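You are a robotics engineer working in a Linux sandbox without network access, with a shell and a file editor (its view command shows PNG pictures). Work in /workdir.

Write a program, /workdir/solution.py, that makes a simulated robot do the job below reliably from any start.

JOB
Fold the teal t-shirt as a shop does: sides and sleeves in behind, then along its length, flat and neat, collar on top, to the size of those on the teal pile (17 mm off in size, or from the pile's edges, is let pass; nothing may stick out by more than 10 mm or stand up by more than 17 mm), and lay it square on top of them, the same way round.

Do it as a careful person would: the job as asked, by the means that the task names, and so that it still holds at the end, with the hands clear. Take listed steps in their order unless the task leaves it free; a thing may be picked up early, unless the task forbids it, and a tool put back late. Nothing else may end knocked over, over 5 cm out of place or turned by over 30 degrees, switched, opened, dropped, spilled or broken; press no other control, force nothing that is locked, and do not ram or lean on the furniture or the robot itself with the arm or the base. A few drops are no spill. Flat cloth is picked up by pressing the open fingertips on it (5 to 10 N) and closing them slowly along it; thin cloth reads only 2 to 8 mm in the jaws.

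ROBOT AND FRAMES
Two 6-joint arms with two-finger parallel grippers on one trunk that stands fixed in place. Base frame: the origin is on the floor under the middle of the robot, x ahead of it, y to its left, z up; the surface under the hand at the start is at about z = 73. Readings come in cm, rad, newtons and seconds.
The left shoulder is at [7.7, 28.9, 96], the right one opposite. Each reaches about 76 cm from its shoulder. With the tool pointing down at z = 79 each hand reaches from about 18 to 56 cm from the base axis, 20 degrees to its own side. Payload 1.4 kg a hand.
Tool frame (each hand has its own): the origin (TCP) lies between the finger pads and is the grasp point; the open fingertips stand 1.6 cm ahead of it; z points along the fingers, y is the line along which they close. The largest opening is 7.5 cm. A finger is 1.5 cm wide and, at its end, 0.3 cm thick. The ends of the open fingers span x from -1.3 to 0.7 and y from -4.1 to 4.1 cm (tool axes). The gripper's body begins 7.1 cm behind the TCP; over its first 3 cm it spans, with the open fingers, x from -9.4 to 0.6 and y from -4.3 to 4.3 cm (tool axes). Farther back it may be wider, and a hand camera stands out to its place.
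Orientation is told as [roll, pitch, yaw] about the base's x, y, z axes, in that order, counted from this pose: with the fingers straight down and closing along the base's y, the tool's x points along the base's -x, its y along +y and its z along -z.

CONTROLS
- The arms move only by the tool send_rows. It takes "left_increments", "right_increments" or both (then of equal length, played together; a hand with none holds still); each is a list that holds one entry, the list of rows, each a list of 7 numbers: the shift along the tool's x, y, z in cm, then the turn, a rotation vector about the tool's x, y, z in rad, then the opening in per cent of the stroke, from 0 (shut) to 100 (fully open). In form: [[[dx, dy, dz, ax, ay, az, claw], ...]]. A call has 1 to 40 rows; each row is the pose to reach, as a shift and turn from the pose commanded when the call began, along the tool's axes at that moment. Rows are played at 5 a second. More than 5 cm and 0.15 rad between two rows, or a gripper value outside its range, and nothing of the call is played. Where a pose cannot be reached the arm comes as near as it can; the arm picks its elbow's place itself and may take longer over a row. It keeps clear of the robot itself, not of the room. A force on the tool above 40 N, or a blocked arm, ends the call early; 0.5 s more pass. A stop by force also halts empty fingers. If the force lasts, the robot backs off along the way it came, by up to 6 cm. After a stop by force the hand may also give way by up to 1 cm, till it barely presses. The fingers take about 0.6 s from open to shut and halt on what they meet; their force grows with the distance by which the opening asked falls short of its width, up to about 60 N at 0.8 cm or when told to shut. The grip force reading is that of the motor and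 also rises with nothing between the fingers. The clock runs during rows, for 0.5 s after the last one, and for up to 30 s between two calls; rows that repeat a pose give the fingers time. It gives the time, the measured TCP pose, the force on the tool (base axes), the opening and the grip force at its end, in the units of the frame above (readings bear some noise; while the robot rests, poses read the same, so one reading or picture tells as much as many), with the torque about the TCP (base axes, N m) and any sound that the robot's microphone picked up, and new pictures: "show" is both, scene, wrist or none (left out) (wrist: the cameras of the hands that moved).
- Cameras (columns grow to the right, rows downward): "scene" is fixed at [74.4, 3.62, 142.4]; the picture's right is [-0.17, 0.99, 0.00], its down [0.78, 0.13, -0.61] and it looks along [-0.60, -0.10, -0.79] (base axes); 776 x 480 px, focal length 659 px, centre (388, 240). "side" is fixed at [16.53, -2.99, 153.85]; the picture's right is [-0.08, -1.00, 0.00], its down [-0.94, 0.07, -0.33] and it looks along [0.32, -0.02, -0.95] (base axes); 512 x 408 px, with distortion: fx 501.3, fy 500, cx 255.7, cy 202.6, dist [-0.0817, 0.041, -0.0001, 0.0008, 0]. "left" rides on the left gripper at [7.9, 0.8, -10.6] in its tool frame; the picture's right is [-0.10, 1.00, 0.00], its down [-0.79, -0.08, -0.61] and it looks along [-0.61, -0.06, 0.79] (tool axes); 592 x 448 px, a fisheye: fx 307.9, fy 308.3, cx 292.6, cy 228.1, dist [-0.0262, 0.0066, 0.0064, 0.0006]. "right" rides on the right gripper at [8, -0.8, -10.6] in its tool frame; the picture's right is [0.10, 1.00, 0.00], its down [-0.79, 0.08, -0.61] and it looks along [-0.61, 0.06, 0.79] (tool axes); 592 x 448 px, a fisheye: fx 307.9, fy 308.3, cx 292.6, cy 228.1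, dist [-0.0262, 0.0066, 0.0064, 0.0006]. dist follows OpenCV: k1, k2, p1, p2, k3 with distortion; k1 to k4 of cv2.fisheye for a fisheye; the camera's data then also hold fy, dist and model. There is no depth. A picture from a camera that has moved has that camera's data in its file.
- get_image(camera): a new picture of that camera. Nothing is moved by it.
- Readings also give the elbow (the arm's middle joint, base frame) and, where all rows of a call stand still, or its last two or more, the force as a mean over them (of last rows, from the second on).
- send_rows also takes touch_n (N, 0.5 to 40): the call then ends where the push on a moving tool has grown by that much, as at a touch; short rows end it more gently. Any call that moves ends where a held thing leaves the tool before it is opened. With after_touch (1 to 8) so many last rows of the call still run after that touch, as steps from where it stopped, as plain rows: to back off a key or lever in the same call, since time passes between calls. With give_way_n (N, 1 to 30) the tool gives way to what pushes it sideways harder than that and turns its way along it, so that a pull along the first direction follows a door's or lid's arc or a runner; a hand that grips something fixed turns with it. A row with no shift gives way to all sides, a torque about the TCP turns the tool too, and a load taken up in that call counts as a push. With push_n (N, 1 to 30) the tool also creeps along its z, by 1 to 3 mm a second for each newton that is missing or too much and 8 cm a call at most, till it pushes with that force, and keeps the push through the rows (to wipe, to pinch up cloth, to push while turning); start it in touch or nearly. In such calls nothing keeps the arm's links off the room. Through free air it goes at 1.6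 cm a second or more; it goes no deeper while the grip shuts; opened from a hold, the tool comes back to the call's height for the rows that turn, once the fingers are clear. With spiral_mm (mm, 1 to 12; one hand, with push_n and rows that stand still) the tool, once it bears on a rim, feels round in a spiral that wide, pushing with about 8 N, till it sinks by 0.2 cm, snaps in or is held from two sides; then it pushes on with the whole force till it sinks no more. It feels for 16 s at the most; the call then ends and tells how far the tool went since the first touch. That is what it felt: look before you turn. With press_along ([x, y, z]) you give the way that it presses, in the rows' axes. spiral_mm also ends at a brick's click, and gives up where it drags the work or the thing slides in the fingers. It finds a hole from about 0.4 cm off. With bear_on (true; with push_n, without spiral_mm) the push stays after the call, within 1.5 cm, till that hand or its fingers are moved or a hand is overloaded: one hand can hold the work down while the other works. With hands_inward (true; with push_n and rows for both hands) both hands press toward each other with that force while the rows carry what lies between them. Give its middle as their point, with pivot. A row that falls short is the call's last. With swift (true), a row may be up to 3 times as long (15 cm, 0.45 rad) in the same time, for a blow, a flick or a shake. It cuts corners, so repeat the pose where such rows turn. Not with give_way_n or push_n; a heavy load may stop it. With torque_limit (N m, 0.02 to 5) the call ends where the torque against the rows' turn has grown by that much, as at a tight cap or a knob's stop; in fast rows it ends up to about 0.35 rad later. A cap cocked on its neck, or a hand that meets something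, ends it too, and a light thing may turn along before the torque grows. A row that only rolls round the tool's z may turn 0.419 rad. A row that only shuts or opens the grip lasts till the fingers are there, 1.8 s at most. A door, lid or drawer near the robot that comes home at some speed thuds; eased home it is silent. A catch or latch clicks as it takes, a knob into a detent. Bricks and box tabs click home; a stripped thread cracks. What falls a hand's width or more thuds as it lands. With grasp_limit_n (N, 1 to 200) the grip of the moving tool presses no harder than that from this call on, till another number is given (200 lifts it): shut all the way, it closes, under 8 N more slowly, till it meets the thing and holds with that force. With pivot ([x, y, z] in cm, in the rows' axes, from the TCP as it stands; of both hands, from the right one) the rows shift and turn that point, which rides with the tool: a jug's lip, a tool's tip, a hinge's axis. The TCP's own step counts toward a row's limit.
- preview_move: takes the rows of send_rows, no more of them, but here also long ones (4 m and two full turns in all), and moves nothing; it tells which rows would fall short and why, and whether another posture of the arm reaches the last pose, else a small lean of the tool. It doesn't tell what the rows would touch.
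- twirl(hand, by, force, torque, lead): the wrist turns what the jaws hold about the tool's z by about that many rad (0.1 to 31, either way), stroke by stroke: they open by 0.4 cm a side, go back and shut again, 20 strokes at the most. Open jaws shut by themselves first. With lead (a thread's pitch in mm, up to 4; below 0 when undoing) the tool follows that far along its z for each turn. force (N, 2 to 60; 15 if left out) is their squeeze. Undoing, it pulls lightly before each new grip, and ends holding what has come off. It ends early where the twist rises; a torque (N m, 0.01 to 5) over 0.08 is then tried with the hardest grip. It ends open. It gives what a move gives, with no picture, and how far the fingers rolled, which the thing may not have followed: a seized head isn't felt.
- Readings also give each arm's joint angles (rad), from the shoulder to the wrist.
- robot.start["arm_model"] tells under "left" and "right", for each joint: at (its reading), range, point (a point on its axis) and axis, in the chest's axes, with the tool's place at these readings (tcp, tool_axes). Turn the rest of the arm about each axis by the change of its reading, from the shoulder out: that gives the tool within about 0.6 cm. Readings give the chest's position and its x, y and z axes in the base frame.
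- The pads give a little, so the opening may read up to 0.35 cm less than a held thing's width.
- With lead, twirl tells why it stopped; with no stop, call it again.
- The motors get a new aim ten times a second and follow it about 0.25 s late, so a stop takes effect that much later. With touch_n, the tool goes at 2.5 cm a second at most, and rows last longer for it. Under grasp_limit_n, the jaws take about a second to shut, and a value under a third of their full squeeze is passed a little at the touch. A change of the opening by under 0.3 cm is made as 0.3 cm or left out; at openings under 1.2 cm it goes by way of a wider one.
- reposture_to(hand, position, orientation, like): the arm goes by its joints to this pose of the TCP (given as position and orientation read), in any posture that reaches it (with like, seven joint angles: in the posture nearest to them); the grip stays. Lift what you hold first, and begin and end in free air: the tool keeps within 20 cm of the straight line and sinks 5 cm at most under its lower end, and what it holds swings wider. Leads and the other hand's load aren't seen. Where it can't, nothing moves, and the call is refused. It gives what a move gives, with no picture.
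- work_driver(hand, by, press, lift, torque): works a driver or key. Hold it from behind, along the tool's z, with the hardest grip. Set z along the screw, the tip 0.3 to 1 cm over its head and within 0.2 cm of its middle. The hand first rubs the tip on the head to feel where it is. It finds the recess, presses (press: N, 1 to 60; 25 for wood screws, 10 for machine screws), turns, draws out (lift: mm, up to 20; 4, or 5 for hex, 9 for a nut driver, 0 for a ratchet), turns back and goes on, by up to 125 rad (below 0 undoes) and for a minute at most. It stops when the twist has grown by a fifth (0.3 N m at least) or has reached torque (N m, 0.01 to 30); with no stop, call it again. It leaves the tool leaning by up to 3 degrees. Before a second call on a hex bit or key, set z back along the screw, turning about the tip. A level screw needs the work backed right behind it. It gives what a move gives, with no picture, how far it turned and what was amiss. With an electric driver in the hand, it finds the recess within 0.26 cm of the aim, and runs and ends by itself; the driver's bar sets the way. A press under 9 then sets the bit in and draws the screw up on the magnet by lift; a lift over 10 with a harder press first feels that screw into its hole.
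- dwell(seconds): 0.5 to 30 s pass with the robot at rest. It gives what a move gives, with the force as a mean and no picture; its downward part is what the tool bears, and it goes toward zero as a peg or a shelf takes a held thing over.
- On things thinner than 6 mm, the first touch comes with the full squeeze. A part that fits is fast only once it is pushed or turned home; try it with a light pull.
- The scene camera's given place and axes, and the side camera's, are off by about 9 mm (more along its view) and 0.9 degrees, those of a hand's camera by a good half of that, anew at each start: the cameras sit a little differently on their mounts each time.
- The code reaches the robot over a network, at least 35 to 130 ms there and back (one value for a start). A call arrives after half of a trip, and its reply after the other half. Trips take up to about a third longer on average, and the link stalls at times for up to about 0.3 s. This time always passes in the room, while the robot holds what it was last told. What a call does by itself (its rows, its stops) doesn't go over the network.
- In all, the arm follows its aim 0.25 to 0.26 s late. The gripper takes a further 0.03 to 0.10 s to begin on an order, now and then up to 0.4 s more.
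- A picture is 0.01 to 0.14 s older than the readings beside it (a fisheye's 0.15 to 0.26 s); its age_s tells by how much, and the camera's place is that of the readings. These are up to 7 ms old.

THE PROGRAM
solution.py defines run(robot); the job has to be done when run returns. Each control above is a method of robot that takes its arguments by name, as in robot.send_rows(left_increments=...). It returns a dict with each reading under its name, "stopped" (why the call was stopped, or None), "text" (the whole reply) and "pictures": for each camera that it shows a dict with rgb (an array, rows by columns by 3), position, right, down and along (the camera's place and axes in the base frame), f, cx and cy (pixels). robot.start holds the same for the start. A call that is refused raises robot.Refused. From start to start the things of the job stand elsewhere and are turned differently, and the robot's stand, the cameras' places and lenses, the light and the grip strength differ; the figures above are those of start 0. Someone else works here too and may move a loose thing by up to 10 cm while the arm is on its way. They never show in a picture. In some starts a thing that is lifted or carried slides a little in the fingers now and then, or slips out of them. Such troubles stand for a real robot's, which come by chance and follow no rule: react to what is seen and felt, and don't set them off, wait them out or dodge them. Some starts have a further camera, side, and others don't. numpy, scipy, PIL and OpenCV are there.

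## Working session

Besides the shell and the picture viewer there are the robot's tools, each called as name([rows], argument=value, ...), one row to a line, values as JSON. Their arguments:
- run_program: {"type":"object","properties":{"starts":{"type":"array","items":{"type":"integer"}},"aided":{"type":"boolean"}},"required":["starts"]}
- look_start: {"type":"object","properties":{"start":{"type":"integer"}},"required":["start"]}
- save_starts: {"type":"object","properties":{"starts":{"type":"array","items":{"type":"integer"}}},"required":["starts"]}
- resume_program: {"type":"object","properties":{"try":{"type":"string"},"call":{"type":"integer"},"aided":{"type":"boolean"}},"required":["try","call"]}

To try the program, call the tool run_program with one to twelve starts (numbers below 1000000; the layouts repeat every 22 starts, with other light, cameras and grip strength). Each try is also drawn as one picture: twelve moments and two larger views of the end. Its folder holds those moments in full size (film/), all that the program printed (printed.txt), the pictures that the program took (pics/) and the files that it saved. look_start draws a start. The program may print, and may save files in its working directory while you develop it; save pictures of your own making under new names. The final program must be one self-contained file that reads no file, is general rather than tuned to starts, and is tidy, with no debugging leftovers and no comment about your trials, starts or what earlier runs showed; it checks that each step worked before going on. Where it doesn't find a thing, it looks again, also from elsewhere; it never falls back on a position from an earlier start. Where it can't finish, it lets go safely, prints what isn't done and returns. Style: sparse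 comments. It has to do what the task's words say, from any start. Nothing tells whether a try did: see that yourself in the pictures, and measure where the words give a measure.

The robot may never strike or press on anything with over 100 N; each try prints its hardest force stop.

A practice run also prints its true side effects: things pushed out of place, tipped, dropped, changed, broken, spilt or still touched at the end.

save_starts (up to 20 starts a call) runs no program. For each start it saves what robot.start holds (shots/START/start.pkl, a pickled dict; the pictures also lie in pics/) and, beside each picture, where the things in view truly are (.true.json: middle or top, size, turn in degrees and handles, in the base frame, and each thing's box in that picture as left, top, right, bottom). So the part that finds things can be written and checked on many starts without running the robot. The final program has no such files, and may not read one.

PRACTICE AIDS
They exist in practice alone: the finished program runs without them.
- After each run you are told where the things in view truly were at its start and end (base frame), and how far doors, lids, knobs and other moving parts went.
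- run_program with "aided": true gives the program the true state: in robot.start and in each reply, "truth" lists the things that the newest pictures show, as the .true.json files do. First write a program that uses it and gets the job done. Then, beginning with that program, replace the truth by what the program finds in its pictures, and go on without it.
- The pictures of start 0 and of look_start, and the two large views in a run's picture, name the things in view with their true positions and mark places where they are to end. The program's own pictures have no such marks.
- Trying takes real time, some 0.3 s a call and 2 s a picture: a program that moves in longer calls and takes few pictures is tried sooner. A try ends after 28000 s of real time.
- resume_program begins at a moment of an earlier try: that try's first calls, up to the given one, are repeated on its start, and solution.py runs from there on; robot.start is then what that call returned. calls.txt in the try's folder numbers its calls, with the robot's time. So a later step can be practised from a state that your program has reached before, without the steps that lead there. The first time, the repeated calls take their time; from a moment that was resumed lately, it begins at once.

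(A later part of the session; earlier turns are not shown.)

```bash
cd /workdir; cat mk.sh; wc -l src/*.py; cat src/a_head.py
```

```text
#!/bin/bash
cd /workdir/src; cat a_head.py b_vision.py c_job.py dbg.py "$@" > ../solution.py
   342 src/a_head.py
   321 src/b_vision.py
   508 src/c_job.py
    80 src/dbg.py
     4 src/x0.py
    10 src/x1.py
    55 src/x10.py
    30 src/x11.py
    26 src/x12.py
    29 src/x13.py
    26 src/x14.py
    21 src/x15.py
     9 src/x2.py
    25 src/x3.py
    27 src/x4.py
   125 src/x5.py
    35 src/x6.py
    33 src/x7.py
    23 src/x8.py
    54 src/x9.py
   118 src/xb.py
  1901 total
"""Fold the teal t-shirt as a shop does and lay it on the teal pile. Lengths in cm, forces in N."""
import re
from collections import namedtuple
from contextlib import suppress

import cv2
import numpy as np
from scipy.interpolate import PchipInterpolator
from scipy.ndimage import binary_dilation, map_coordinates
from scipy.optimize import least_squares, nnls

rad = np.radians
HANDS = ('left', 'right')
SIGN = {'left': 1, 'right': -1}
OTHER = {'left': 'right', 'right': 'left'}
UP = np.array([0., 0., 1.])
TABLE = 73.0

DOWN = np.diag([-1., 1., -1.])
TIP = np.array([0.35, 0., 1.6])
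CAMERA_END = np.array([8.9, 0., -13.8])
STAND_CORNER, STAND_MARGIN = np.array([16.2, 45., 85.9]), 2.5
STROKE = 7.5
HELD = 0.12
JOINTS = [0, 1, 3, 4, 5, 6]
FRICTION = rad([0.4, 1.5, 1.0, 1.15, 0.6, 0.9])
SAG = rad([0., -0.25, 0., 0., 0., 0.])
STIFFNESS = np.array([8000., 8000., 8000., 1000., 1000., 1000.])

# The shirt's own axes: u from the middle of the hem to the collar, v to the left.
NECK, MIDDLE, GYRATION = 43.4, 21.5, 15.5
HALF_WIDTH, HALF_LENGTH, PILE_HEIGHT = 9.45, 11.45, 4.2
CREASE, CENTRE, PACKET_HEIGHT, PACKET_GYRATION = 22.1, 33.55, 3., 8.
# Half outlines; each corner is u, v, how far each of these may be off, and the radius of the edge.
COLLAR = [(43.65, 6.9, .2, .2, .25), (45., 5.3, .2, .2, .25), (43.75, 2.8, .2, .2, .25), (NECK, 0., .2, .2, .25)]
OPEN = [(0., 0., .25, .1, .25), (0., 8.3, .25, .1, .25), (0., 16.65, .25, .5, .25), (8.8, 16.65, .1, .4, .25),
        (17.6, 16.65, .1, .3, .25), (26.4, 16.62, .2, .2, .25), (24.55, 20.3, .4, .4, .25),
        (34.15, 26.1, .4, .4, .25), (37.6, 20.3, .3, .2, .25), (40., 15.9, .2, .2, .25),
        (41.1, 13.4, .2, .2, .25)] + COLLAR
TUCKED = [(0., 0., .4, .1, .3), (0., HALF_WIDTH, .7, 1., .7), (10.5, HALF_WIDTH, .1, 1., .9),
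          (21., HALF_WIDTH, .1, 1., .9), (32., HALF_WIDTH, .1, 1., .9), (42.5, HALF_WIDTH, .6, 1., .6)] + COLLAR
DOUBLED = [(CREASE, 0., 1.5, .1, 1.8), (CREASE, HALF_WIDTH, 1.5, 1., 1.5), (32., HALF_WIDTH, .1, 1., 1.3),
           (42.5, HALF_WIDTH, .6, 1., 1.2)] + COLLAR
STAGES = {'flat': (OPEN, OPEN), 'half': (TUCKED, OPEN), 'strip': (TUCKED, TUCKED), 'packet': (DOUBLED, DOUBLED)}
# The print on a folded shirt, from the middle of that shirt.
DOTS = np.array([(u, v) for u in (-0.9, -4.3, -7.8) for v in (5.3, 1.85, -1.6, -5.15)])
DOT_DEPTHS = np.tile([0.35, 0.8, 0.85, 0.55], 3)
DOT_RADIUS = 1.4


class Setback(Exception):
    """A step did not work; the hands have to come clear and look again."""


class Impasse(Exception):
    """The job cannot be finished."""


def mat(v):
    return cv2.Rodrigues(np.asarray(v, float))[0]


def vec(R):
    return cv2.Rodrigues(np.ascontiguousarray(R))[0].ravel()


def unit(v):
    return np.asarray(v, float) / np.linalg.norm(v)


def level(v):
    return unit(np.asarray(v) * [1, 1, 0])


def blend(A, B, k):
    return A @ mat(vec(A.T @ B) * np.clip(k, 0, 1))


def tool(yaw=0., lean=(0., 0.)):
    """Fingers down, turned by yaw, with the wrist tipped toward the level vector lean (rad)."""
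    return mat([-lean[1], lean[0], 0]) @ mat(yaw * UP) @ DOWN


def clearance(R, gap):
    """How far the lowest corner of the fingertips lies under the point between them."""
    return -min((R @ [x, y, 0])[2] for x in (-0.5, 1.0) for y in (-gap / 2 - 0.1, gap / 2 + 0.1))


def curve(way, count):
    """Even steps along a smooth curve; the first two columns of way measure its length."""
    way = np.array(way, float)
    s = np.r_[0, np.cumsum(np.linalg.norm(np.diff(way[:, :2], axis=0), axis=1))]
    return PchipInterpolator(s, way)(np.linspace(0, s[-1], count + 1)[1:])


def pulls(spots, ways, gyration):
    """How sliding cloth shifts and turns (times its gyration) when spots off its middle are pulled in these ways."""
    return np.array([[np.cos(a), np.sin(a), (u * np.sin(a) - v * np.cos(a)) / gyration]
                     for u, v in spots for a in rad(ways)]).T


class Frame:
    """Level axes u and v; calling it gives a point in the base frame."""

    def __init__(self, origin, yaw):
        self.o, self.yaw = np.array(origin, float), yaw
        self.u = np.array([np.cos(yaw), np.sin(yaw), 0.])
        self.v = np.cross(UP, self.u)

    def __call__(self, u, v, z=0.):
        return self.o + np.multiply.outer(u, self.u) + np.multiply.outer(v, self.v) + np.multiply.outer(z, UP)

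    def local(self, points):
        return (points - self.o) @ np.c_[self.u, self.v]

    def at(self, u, v, z=0., turn=0.):
        return Frame(self(u, v, z), self.yaw + turn)

    def tool(self, ahead=0., left=0., turn=0.):
        return tool(self.yaw + rad(turn), rad(ahead) * self.u + rad(left) * self.v)

    def rolled(self, ahead, left):
        return mat(-rad(left) * self.u) @ self.tool(ahead)

    def slid(self, twist):
        yaw = self.yaw + twist[2] / GYRATION
        middle = self(MIDDLE, 0) + mat((self.yaw + yaw) / 2 * UP) @ [twist[0], twist[1], 0]
        return Frame(Frame(middle, yaw)(-MIDDLE, 0), yaw)

    def twist_to(self, other):
        shift = (other(MIDDLE, 0) - self(MIDDLE, 0)) @ mat((self.yaw + other.yaw) / 2 * UP)
        return np.r_[shift[:2], GYRATION * (other.yaw - self.yaw)]


Step = namedtuple('Step', 'tip R gap push', defaults=(None, None, None, 0.))


class Arm:
    """An arm's kinematics and camera, with what is known of the errors of its readings."""

    def __init__(self, hand, start):
        model, chest = start['arm_model'][hand], np.array(start['chest position'])
        self.at = np.array(model['at'])[JOINTS]
        self.low, self.high = np.array(model['range'])[JOINTS].T
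        self.points = np.array(model['point'])[JOINTS] + chest
        self.axes = np.array([unit(a) for a in np.array(model['axis'])[JOINTS]])
        self.R0 = mat(vec(np.array(model['tool_axes']).T @ DOWN)) @ DOWN
        self.tip0 = np.array(model['tcp']) + chest + self.R0 @ TIP
        self.q, self.aim, self.gap = self.at.copy(), self.at.copy(), start[hand + '_width']
        self.shift, self.twist = np.zeros(3), np.zeros(6)
        self.lag, self.load = np.zeros(6), np.zeros(6)
        self.goal = Step(*self.pose(), self.gap)
        picture = start['pictures'][hand]
        self.lens = self.R0.T @ (picture['position'] - self.tip0)
        self.lens_axes = self.R0.T @ np.c_[picture['right'], picture['down'], picture['along']]
        self.align_camera(picture)

    def chain(self, q):
        R, t, points, axes = np.eye(3), np.zeros(3), [], []
        for point, axis, angle in zip(self.points, self.axes, q - self.at):
            points.append(R @ point + t)
            axes.append(R @ axis)
            turn = mat(axis * angle)
            t, R = t + R @ (point - turn @ point), R @ turn
        return R @ self.tip0 + t, R @ self.R0, np.array(points), np.array(axes)

    def pose(self):
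        return self.chain(self.q)[0] + self.shift, self.chain(self.q + self.twist)[1]

    def solve(self, tip, R, q):
        """The joint angles nearest to a pose, and what is left of the error."""
        low, high = self.low + 0.04, self.high - 0.04
        low[2] = 0.4
        for _ in range(60):
            now, _, points, axes = self.chain(q)
            J = np.vstack([np.cross(axes, now - points).T, 3 * axes.T])
            error = np.r_[tip - now - self.shift, 3 * vec(R @ self.chain(q + self.twist)[1].T)]
            step = J.T @ np.linalg.solve(J @ J.T + 0.3 * np.eye(6), error)
            stuck = ((q <= low) & (step < 0)) | ((q >= high) & (step > 0))
            if stuck.any():
                J = J * ~stuck
                step = J.T @ np.linalg.solve(J @ J.T + 0.3 * np.eye(6), error)
            if np.abs(step).max() < 1e-4:
                break
            q = np.clip(q + step * min(1, 0.3 / np.abs(step).max()), low, high)
        return q, np.linalg.norm(error)

    def joints(self, step, q):
        """The joint angles for a step, moved ahead as far as the camera needs to clear the robot's stand."""
        q = self.solve(step.tip, step.R, q)[0]
        tip, R = self.chain(q)[:2]
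        x, y, z = np.abs(tip + R @ CAMERA_END) - STAND_CORNER
        ahead = np.sqrt(STAND_MARGIN ** 2 - max(z, 0) ** 2) - x if y < 0 and z < STAND_MARGIN else 0
        return self.solve(step.tip + [ahead, 0, 0], step.R, q)[0] if ahead > 0 else q

    def outward(self, tip):
        return level(tip - self.points[0])

    def reaches(self, tip, R, spare):
        return self.solve(tip + spare * self.outward(tip), R, self.at)[1] < 0.01

    def least(self, tip, posture, least=0, most=45, spare=1.5):
        """The first angle from least to most for whose posture the arm reaches tip."""
        return next((t for t in range(least, most, 3) if self.reaches(tip, posture(t), spare)), most)

    def leaning(self, tip, posture, *limits, **spare):
        return posture(self.least(tip, posture, *limits, **spare))

    def align_camera(self, picture):
        """Correct the camera's place on the hand by where it sees the open fingertips."""
        tips = np.array([[0.35, y, 0] for y in (-self.gap / 2 - 0.17, self.gap / 2 + 0.17)])

        def expected(d):
            return pixels(picture, (tips - self.lens - d[:3]) @ mat(d[3:]) @ self.lens_axes)

        seen = [fingertip(picture['rgb'], near, side) for near, side in zip(expected(np.zeros(6)), (1, -1))]
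        if all(s is not None for s in seen):
            d = least_squares(lambda d: np.r_[(expected(d) - seen).ravel() / 0.7, d[:3] / 0.3, d[3:] / 0.005],
                              np.zeros(6)).x
            self.lens, self.lens_axes = self.lens + d[:3], mat(d[3:]) @ self.lens_axes

    def adopt(self, view):
        """Take over the hand's pose as a fit has found it; the height stays as the joints read it."""
        tip = self.chain(view.q)[0]
        ray = view.R @ view.lens
        k = (tip[2] - view.tip[2]) * ray[2] / (ray[2] ** 2 + 25)
        twist = np.zeros(6)
        for _ in range(4):
            _, R, _, axes = self.chain(view.q + twist)
            twist[3:] += np.linalg.solve(axes[3:].T, vec(view.R @ R.T))
        self.errors = (view.tip + k * ray - tip) * [1, 1, 0], twist, view.lens * (1 - k)

    @property
    def errors(self):
        return self.shift, self.twist, self.lens

    @errors.setter
    def errors(self, errors):
        self.shift, self.twist, self.lens = errors
        self.goal = Step(*self.pose(), self.goal.gap)

    def line(self, way, stride=3., turn=0.11):
        """Even steps from the present goal through the steps of way, whose empty fields stay as they are."""
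        last, path = self.goal, []
        for step in way:
            step = Step(*(old if new is None else new for old, new in zip(last, step)))
            move, spin = step.tip - last.tip, vec(last.R.T @ step.R)
            count = int(max(1, np.ceil(max(np.linalg.norm(move) / stride, np.linalg.norm(spin) / turn,
                                           abs(step.gap - last.gap) / 1.875, (step.push - last.push) / 1.8))))
            path += [Step(last.tip + k * move, last.R @ mat(k * spin), last.gap + k * (step.gap - last.gap),
                          last.push + k * (step.push - last.push)) for k in np.arange(1, count + 1) / count]
            last = step
        return path

    def rows(self, path):
        """Rows for send_rows that lead the soft joints by their friction, their sag and the push asked for."""
        tip0, R0 = self.chain(self.aim)[:2]
        if self.goal.push > 0:
            q = self.joints(self.goal, self.q)
        else:
            q = self.q
            self.lag = np.clip(self.aim - q - SAG - self.load, -1.3 * FRICTION, 1.3 * FRICTION)
        rows = []
        for step in path:
            before, q = q, self.joints(step, q)
            way = np.sign(q - before)
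            lag = way * np.maximum(FRICTION, self.lag * way)
            self.lag = self.lag + (lag - self.lag) * (1 - np.exp(-np.abs(q - before) / rad(0.25)))
            tip, _, points, axes = self.chain(q)
            self.load = -step.push * np.cross(axes, tip - points)[:, 2] / STIFFNESS
            self.aim = np.clip(q + SAG + self.lag + self.load, self.low + 0.01, self.high - 0.01)
            tip, R = self.chain(self.aim)[:2]
            opening = np.clip(100 * step.gap / STROKE, 0, 100)
            rows.append(np.r_[R0.T @ (tip - R @ TIP - tip0 + R0 @ TIP), vec(R0.T @ R), opening])
        self.goal = path[-1]
        return np.array(rows)

    def back(self, distance):
        return Step(self.goal.tip - distance * self.goal.R[:, 2])

    def halt(self):
        self.aim, self.load = self.q.copy(), np.zeros(6)
        self.goal = Step(*self.pose(), self.goal.gap)

    def settle(self):
        """In free air, tell from the joints where their aim lies."""
        self.aim = self.q + SAG + self.lag


def is_swift(rows):
    rows = np.vstack([np.zeros(7), rows])
    return any(np.linalg.norm(b[:3] - a[:3]) > 4.95 or np.linalg.norm(vec(mat(a[3:6]).T @ mat(b[3:6]))) > 0.148
               for a, b in zip(rows, rows[1:]))


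class Hands:
    def __init__(self, robot):
        self.robot = robot
        self.arms = {h: Arm(h, robot.start) for h in HANDS}

    def __getitem__(self, hand):
        return self.arms[hand]

    def send(self, paths, options):
        rows = {h: self[h].rows(path) for h, path in paths.items()}
        if any(is_swift(r) for r in rows.values()):
            options = dict(options, swift=True)
        try:
            reply = self.robot.send_rows(**{h + '_increments': [r.tolist()] for h, r in rows.items()}, **options)
        except self.robot.Refused as refusal:
            reply = {**self.robot.dwell(seconds=0.5), 'stopped': str(refusal)}
        for h, arm in self.arms.items():
            arm.q, arm.gap = np.array(reply[h + '_joint angles'])[JOINTS], reply[h + '_width']
        return reply

    def play(self, paths, look=False, holding=(), burst=20, **options):
        """Play the hands' paths together, burst rows a call at most; with look, return their views at the end."""
        count = max(map(len, paths.values()))
        paths = {h: path + path[-1:] * (count - len(path)) for h, path in paths.items()}
        done, burst = 0, int(np.ceil(count / np.ceil(count / burst)))
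        while done < count:
            if look and count - done <= burst:
                options['show'] = 'wrist'
            reply = self.send({h: path[done:done + burst] for h, path in paths.items()}, options)
            stop = reply['stopped'] or ('out of reach' in reply['text'] and 'a pose was out of reach')
            if stop:
                for h in paths:
                    self[h].halt()
                if 'left the tool' not in stop:
                    raise Setback(stop)
            if any(self[h].gap < HELD for h in holding):
                raise Setback('the cloth is not in the fingers')
            row = re.search(r'row (\d+)', stop) if stop else None
            done += burst if not stop else max(1, int(row.group(1)) - 1) if row else 1
        if look:
            return [View(reply['pictures'][h], self[h]) for h in paths]

    def go(self, ways, stride=3., turn=0.11, rest=0, **options):
        paths = {h: self[h].line(way, stride, turn) for h, way in ways.items()}
        return self.play({h: path + path[-1:] * rest for h, path in paths.items()}, **options)
```

```bash
cd /workdir; cat src/b_vision.py
```

```text
def pixels(picture, points):
    """Where points given in a fisheye camera's own axes lie in its picture."""
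    x, y, z = np.moveaxis(points, -1, 0)
    r = np.hypot(x, y) + 1e-9
    angle = np.minimum(np.arctan2(r, z), 1.5)
    scale = angle * np.polyval(np.r_[picture['dist'][3::-1], 1], angle ** 2) / r
    return np.stack([picture['cx'] + picture['f'] * x * scale, picture['cy'] + picture['fy'] * y * scale], -1)


def peak(score):
    """Column, row and height of the highest inner point of an array, between the cells."""
    row, col = np.add(np.unravel_index(score[1:-1, 1:-1].argmax(), np.subtract(score.shape, 2)), 1)

    def between(a, b, c):
        return np.clip((a - c) / (2 * (a - 2 * b + c) - 1e-9), -1, 1)

    return (col + between(*score[row, col - 1:col + 2]), row + between(*score[row - 1:row + 2, col]),
            score[row, col])


def fingertip(rgb, near, side, reach=26):
    corners = np.array([(-2, 1.5), (0, 0), (2.5, 0.5), (6.5, 16), (8, 50), (-33, 50), (-26, 38)])
    wedge = np.zeros((256, 240), np.uint8)
    cv2.fillPoly(wedge, [((corners * [side, 1] + [30.5, 14.5]) * 4 - 0.5).round().astype(np.int32)], 255)
    wedge = cv2.resize(wedge, (60, 64), interpolation=cv2.INTER_AREA).astype(np.float32)
    wedge = cv2.GaussianBlur(wedge, (0, 0), 0.8)[4:44, 8:52]
    x, y = near.round().astype(int)
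    dark = -np.log(rgb[y - 10 - reach:y + 30 + reach, x - 22 - reach:x + 22 + reach, 1].astype(np.float32) + 8)
    col, row, score = peak(cv2.matchTemplate(dark, wedge, cv2.TM_CCOEFF_NORMED))
    return np.array([x + col - reach, y + row - reach]) if score > 0.7 else None


class View:
    """A hand camera's picture, sorted by colour, with the pose of the hand that took it."""

    def __init__(self, picture, arm):
        self.picture, self.arm, self.q = picture, arm, arm.q.copy()
        self.tip, self.R = arm.pose()
        self.lens, self.moved, self.agreement = arm.lens, np.zeros(6), 0.
        red, green, blue = np.moveaxis(cv2.GaussianBlur(picture['rgb'].astype(np.float32), (0, 0), 0.8) + 3, -1, 0)
        tint, cool = np.log(green / red), np.log(blue / green)
        top = ground((20, 76), (-46, 66), TABLE, 0.7)
        t, c, g = (self.on(image, top) for image in (tint, cool, green))
        top = (t - c > 0.1) & (c < -0.06) & (c > -0.45) & (t > -0.2) & (t < 0.25) & (g > 35)
        t, c, g = (np.median(x[top]) for x in (t, c, g)) if top.any() else (0.05, -0.2, 120)
        self.tint, cool, self.red = tint - t, cool - c, np.log(red)
        self.teal = (self.tint > 0.19) & (cool > 0.03) & (green > 18)
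        self.table = (np.abs(self.tint) < 0.1) & (np.abs(cool) < 0.085) & (green > 22)
        self.lit = self.table & (green > 0.4 * g)
        self.print = (self.tint < 0.19) & (cool > 0.06) & (red > 0.4 * g)

    @property
    def eye(self):
        return self.tip + self.R @ self.lens

    def project(self, points):
        return pixels(self.picture, (points - self.eye) @ self.R @ self.arm.lens_axes)

    def sample(self, image, at, order=1):
        return map_coordinates(image.astype(np.float32), [at[..., 1], at[..., 0]], order=order, cval=0)

    def on(self, image, points):
        return self.sample(image, self.project(points))

    def move(self, step):
        self.tip, self.R, self.moved = self.tip + step[:3], mat(step[3:]) @ self.R, self.moved + step


class Shape:
    """Corners in a frame, each free to give a little, and the points between them that a camera can see."""

    def __init__(self, frame, nominal, give, mix):
        self.frame, self.nominal, self.give, self.mix = frame, nominal, give, mix
        self.offset = np.zeros_like(nominal)

    @property
    def corners(self):
        return self.nominal + self.offset

    def move(self, step):
        self.frame = Frame(self.frame.o + [step[0], step[1], 0], self.frame.yaw + step[2])
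        self.offset = self.offset + step[3:].reshape(2, -1).T

    def fit(self, views, reaches, doubt=(0.4, 1.5)):
        """Adjust the shape and the hands' poses (in doubt by so many cm and degrees) to what the views show."""
        size = 3 + self.offset.size
        spread = np.r_[10., 10., 0.3, self.give.T.ravel(), np.tile(np.repeat([doubt[0], rad(doubt[1])], 3), len(views))]
        for reach in reaches:
            matches = [self.match(view, reach) for view in views]
            for _ in range(3):
                normal = np.diag(spread ** -2.)
                pull = np.concatenate([np.zeros(3), self.offset.T.ravel()] + [v.moved for v in views]) / spread ** 2
                for i, (view, (index, seen, across)) in enumerate(zip(views, matches)):
                    points = self.points(view)[index]
                    miss, *nudged = (((view.project(points + d) - seen) * across).sum(1)
                                     for d in np.vstack([np.zeros(3), 0.01 * np.eye(3)]))
                    slope = (np.stack(nudged, 1) - miss[:, None]) / 0.01
                    J = np.zeros((len(index), len(spread)))
                    J[:, :size] = np.c_[slope[:, :2], np.cross(points - self.frame.o, slope)[:, 2],
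                                        (slope @ self.frame.u)[:, None] * self.mix[index],
                                        (slope @ self.frame.v)[:, None] * self.mix[index]]
                    J[:, size + 6 * i:size + 6 * i + 6] = -np.c_[slope, np.cross(points - view.tip, slope)]
                    weight = 1 / ((reach / 6 + 0.3) ** 2 + 0.06 ** 2 * (slope ** 2).sum(1) + miss ** 2)
                    normal += J.T @ (weight[:, None] * J)
                    pull += J.T @ (weight * miss)
                step = -np.linalg.solve(normal, pull)
                self.move(step[:size])
                for view, part in zip(views, step[size:].reshape(-1, 6)):
                    view.move(part)
        for view in views:
            view.agreement = self.agreement(view)
        return self


class Outline(Shape):
    """The shirt's outline at one of the STAGES."""

    def __init__(self, stage, frame):
        left, right = STAGES[stage]
        table = np.array(left + [(u, -v, *rest) for u, v, *rest in right[-2:0:-1]])
        self.stage, count, mix, self.side = stage, len(table), [], []
        for i in range(count):
            parts = max(1, round(np.linalg.norm(table[(i + 1) % count, :2] - table[i, :2])))
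            for k in (np.arange(parts) + 0.5) / parts:
                mix.append((1 - k) * np.eye(count)[i] + k * np.eye(count)[(i + 1) % count])
                self.side.append(i)
        super().__init__(frame, table[:, :2], table[:, 2:4], np.array(mix))
        self.radius = (self.mix @ table[:, 4])[:, None]
        self.used = np.ones(len(mix), bool)

    def normals(self):
        along = (np.roll(self.corners, -1, 0) - self.corners)[self.side]
        along /= np.linalg.norm(along, axis=1)[:, None]
        return np.outer(along[:, 0], self.frame.v) - np.outer(along[:, 1], self.frame.u)

    def points(self, view):
        """Where the lines of sight graze the rounded edge."""
        out = self.normals()
        core = self.frame(*(self.mix @ self.corners).T) + self.radius * (UP - out)
        across, down = ((core - view.eye) * out).sum(1)[:, None], (core - view.eye)[:, 2:]
        return core + self.radius * (across * UP - down * out) / np.hypot(across, down)

    def across(self, view):
        points, out = self.points(view), self.normals()
        at = view.project(points)
        along = view.project(points + 0.1 * np.cross(out, UP)) - at
        across = np.c_[along[:, 1], -along[:, 0]] / (np.linalg.norm(along, axis=1)[:, None] + 1e-9)
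        return at, across * np.sign(((view.project(points + 0.1 * out) - at) * across).sum(1))[:, None]

    def match(self, view, reach):
        """The nearest steps from teal to table, across the outline."""
        at, across = self.across(view)
        s = np.arange(-reach - 4., reach + 5.)
        line = at[:, None] + s[None, :, None] * across[:, None]
        tint = view.sample(view.tint, line)
        teal, table = (view.sample(mask, line, 0) > 0 for mask in (view.teal, view.table))
        edge = teal[:, 1:-7] & teal[:, 2:-6] & teal[:, 4:-4] & ~teal[:, 5:-3] & table[:, 7:-1] & table[:, 8:]
        index = np.flatnonzero(edge.any(1) & self.used)
        k = np.where(edge[index], np.abs(s[4:-4]), np.inf).argmin(1) + 4
        near = tint[index[:, None], k[:, None] + np.arange(-3, 5)]
        inside, outside = near[:, :2].mean(1)[:, None], near[:, 6:].mean(1)[:, None]
        offset = s[k] - 1.5 + np.clip((near[:, 2:6] - outside) / (inside - outside + 1e-6), 0, 1).sum(1)
        return index, at[index] + offset[:, None] * across[index], across[index]

    def agreement(self, view):
        """The share of the outline in sight that lies on an edge."""
        at, across = self.across(view)
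        clear = self.used.copy()
        for s in (-12, -6, 6, 12):
            clear &= view.sample(view.teal | view.lit, at + s * across, 0) > 0
        return clear[self.match(view, 6)[0]].sum() / (clear.sum() + 3)

    def juts(self, view, pile):
        """Whether cloth that is not the pile's is seen well outside the outline."""
        ring = self.points(view) + 1.2 * self.normals()
        foot = ring + (ring - view.eye) * (ring[:, 2:] - TABLE) / (view.eye - ring)[:, 2:]
        off = [(np.abs(pile.local(p)) > [HALF_LENGTH + 0.7, HALF_WIDTH + 0.7]).any(1) for p in (ring, foot)]
        return (off[0] & off[1] & (view.on(view.teal, ring) > 0.5)).sum() > 1

    def edge(self, u, sign):
        """How far to one side the outline lies at u, below the sleeves."""
        corners = self.corners[(self.nominal[:, 1] * sign > 9) & (self.nominal[:, 1] * sign < 17)]
        corners = corners[corners[:, 0].argsort()]
        return sign * np.interp(u, *corners.T)

    def axis(self, near, far):
        """The frame midway between the sides, from u = near to far."""
        u = np.linspace(near, far, 7)
        slope, v = np.polyfit(u, (self.edge(u, 1) - self.edge(u, -1)) / 2, 1)
        return Frame(self.frame(0, v), self.frame.yaw + np.arctan(slope))

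    def middle(self):
        """The frame at the middle of the folded shirt."""
        axis = self.axis(CREASE, 42)
        return axis.at((self.end(axis, 0) + axis.local(self.neck())[0] + CENTRE + HALF_LENGTH - NECK) / 2, 0)

    def end(self, frame, v):
        """Where the near end lies along a frame, at v."""
        corners = frame.local(self.frame(*self.corners[self.nominal[:, 0] == self.nominal[0, 0]].T))
        corners = corners[corners[:, 1].argsort()]
        return np.interp(v, corners[:, 1], corners[:, 0])

    def neck(self):
        return self.frame(*self.offset[self.nominal[:, 0] >= NECK].mean(0) + [NECK, 0])

    def near(self, u, v):
        """How far the outline has given next to a point."""
        return (self.mix @ self.offset)[np.linalg.norm(self.mix @ self.nominal - [u, v], axis=1).argmin()]


class Print(Shape):
    """The dots on a folded shirt."""

    def __init__(self, frame):
        super().__init__(frame, DOTS, np.full(DOTS.shape, 0.03), np.eye(len(DOTS)))

    def points(self, view):
        return self.frame(*self.corners.T, -DOT_DEPTHS)

    def match(self, view, reach, cell=0.1):
        half = round(1.25 * DOT_RADIUS / cell)
        r = np.hypot(*np.mgrid[-half:half + 1, -half:half + 1]) * cell
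        disc = cv2.GaussianBlur((r < DOT_RADIUS).astype(np.float32), (0, 0), 1.5)
        span = half + round(min(1.6, 0.4 + reach / 10) / cell)
        v, u = np.meshgrid(*[np.arange(-span, span + 1) * cell] * 2)
        index, seen = [], []
        for i, dot in enumerate(self.points(view)):
            patch = Frame(dot, self.frame.yaw)
            at = view.project(patch(u, v))
            col, row, score = peak(cv2.matchTemplate(view.sample(view.red, at), disc, cv2.TM_CCOEFF_NORMED))
            around = np.s_[round(row):round(row) + 2 * half + 1, round(col):round(col) + 2 * half + 1]
            if score > 0.7 and view.sample(view.teal | view.print, at[around]).mean() > 0.85:
                index += [i, i]
                seen += [view.project(patch((row + half - span) * cell, (col + half - span) * cell))] * 2
        return np.array(index, int), np.reshape(seen, (-1, 2)), np.tile(np.eye(2), (len(index) // 2, 1))

    def agreement(self, view):
        return len(self.match(view, 2)[0]) / DOTS.size


def polygon(corners, yaw, half, cell):
    """A mask with x down and y across whose middle cell is the origin of the corners."""
    mask = np.zeros((2 * half + 1, 2 * half + 1), np.uint8)
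    at = Frame(np.zeros(3), yaw)(*np.transpose(corners))[:, 1::-1] / cell + half
    cv2.fillPoly(mask, [(at * 16).round().astype(np.int32)], 255, cv2.LINE_AA, 4)
    return mask.astype(np.float32) / 255


def ground(xs, ys, z, cell):
    x, y = np.meshgrid(np.arange(*xs, cell), np.arange(*ys, cell), indexing='ij')
    return np.dstack([x, y, np.full(x.shape, z)])


def cloth_map(views, grid, pile):
    """1 where the views show teal and -1 where they show the table, and the print; the pile is left out."""
    teal, table, dots = (sum(v.on(getattr(v, name), grid) for v in views) for name in ('teal', 'lit', 'print'))
    apart = (np.abs(pile.local(grid)) > [HALF_LENGTH + 3, HALF_WIDTH + 3]).any(-1)
    return (teal - table) / np.maximum(teal + table, 1) * apart, dots / len(views) * apart


def box(near, far, half):
    return np.array([(near, half), (far, half), (far, -half), (near, -half)])


def search(grid, yaws, layers):
    """The best score and frame; layers(yaw) gives pairs of a map over the grid and a mask to lay on it."""
    found = []
    for yaw in yaws:
        score = sum(cv2.filter2D(image.astype(np.float32), -1, mask, borderType=cv2.BORDER_CONSTANT)
                    for image, mask in layers(yaw))
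        at = np.unravel_index(score.argmax(), score.shape)
        found.append((score[at], Frame(grid[at], yaw)))
    return max(found, key=lambda pair: pair[0])


def find_shirt(views, pile, stages=STAGES):
    """The stage and place that cover most teal and least table; the print tells a folded shirt's way round."""
    grid = ground((5, 95), (-55, 70), TABLE + 1, 1.)
    cloth, dots = cloth_map(views, grid, pile)
    best, shirt = 200, None
    for stage in stages:
        folded = stage == 'packet'
        middle = CENTRE if folded else MIDDLE
        corners = Outline(stage, None).nominal - [middle, 0]

        def layers(yaw):
            yield cloth, polygon(corners, yaw, 31, 1.)
            if folded:
                yield dots, polygon(box(-10, 1, 7), yaw, 15, 1.) - polygon(box(1, 12, 7), yaw, 15, 1.)

        score, frame = search(grid, rad(np.arange(-180, 180, 4) if folded else np.arange(-48, 49, 3)), layers)
        if score > best:
            best, shirt = score, Outline(stage, frame.at(-middle, 0, -1))
    return shirt


def misfit(shirt, views, pile):
    """The area of cloth outside the outline and of bare table inside it."""
    local = ground((-12, 58), (-35, 35), 0., 0.5)
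    cloth, _ = cloth_map(views, shirt.frame(local[..., 0], local[..., 1], 0.5), pile)
    inside = polygon(shirt.corners - [23, 0], 0., 70, 0.5)[:-1, :-1] > 0.5
    outside, inside = (~binary_dilation(m, iterations=4) for m in (inside, ~inside))
    return 0.25 * ((cloth[outside] > 0.9).sum() + (cloth[inside] < -0.9).sum())


def find_print(view, near, radius, turn):
    """The middle of a folded shirt's top, if its print is seen within radius and turn (degrees) of the frame near."""
    cell, span = 0.5, np.array([-1, 1]) * (radius + 12)
    grid = ground(near.o[0] + span, near.o[1] + span, near.o[2] - DOT_DEPTHS.mean(), cell)
    teal, table, dots = (view.on(m, grid) for m in (view.teal, view.table, view.print))
    ring = DOT_RADIUS * np.array([(np.cos(a), np.sin(a)) for a in np.arange(12) * np.pi / 6])

    def layers(yaw):
        spots = sum(polygon(dot + ring, yaw, 30, cell) for dot in DOTS)
        plain = polygon(box(1 - HALF_LENGTH, HALF_LENGTH - 1, HALF_WIDTH - 1), yaw, 30, cell) - spots
        return (dots - teal, spots / spots.sum()), (teal - table - dots, plain / plain.sum())

    score, frame = search(grid, near.yaw + rad(np.arange(-turn, turn + 1, 3)), layers)
    return frame.at(0, 0, DOT_DEPTHS.mean()) if score > 0.8 else None
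```

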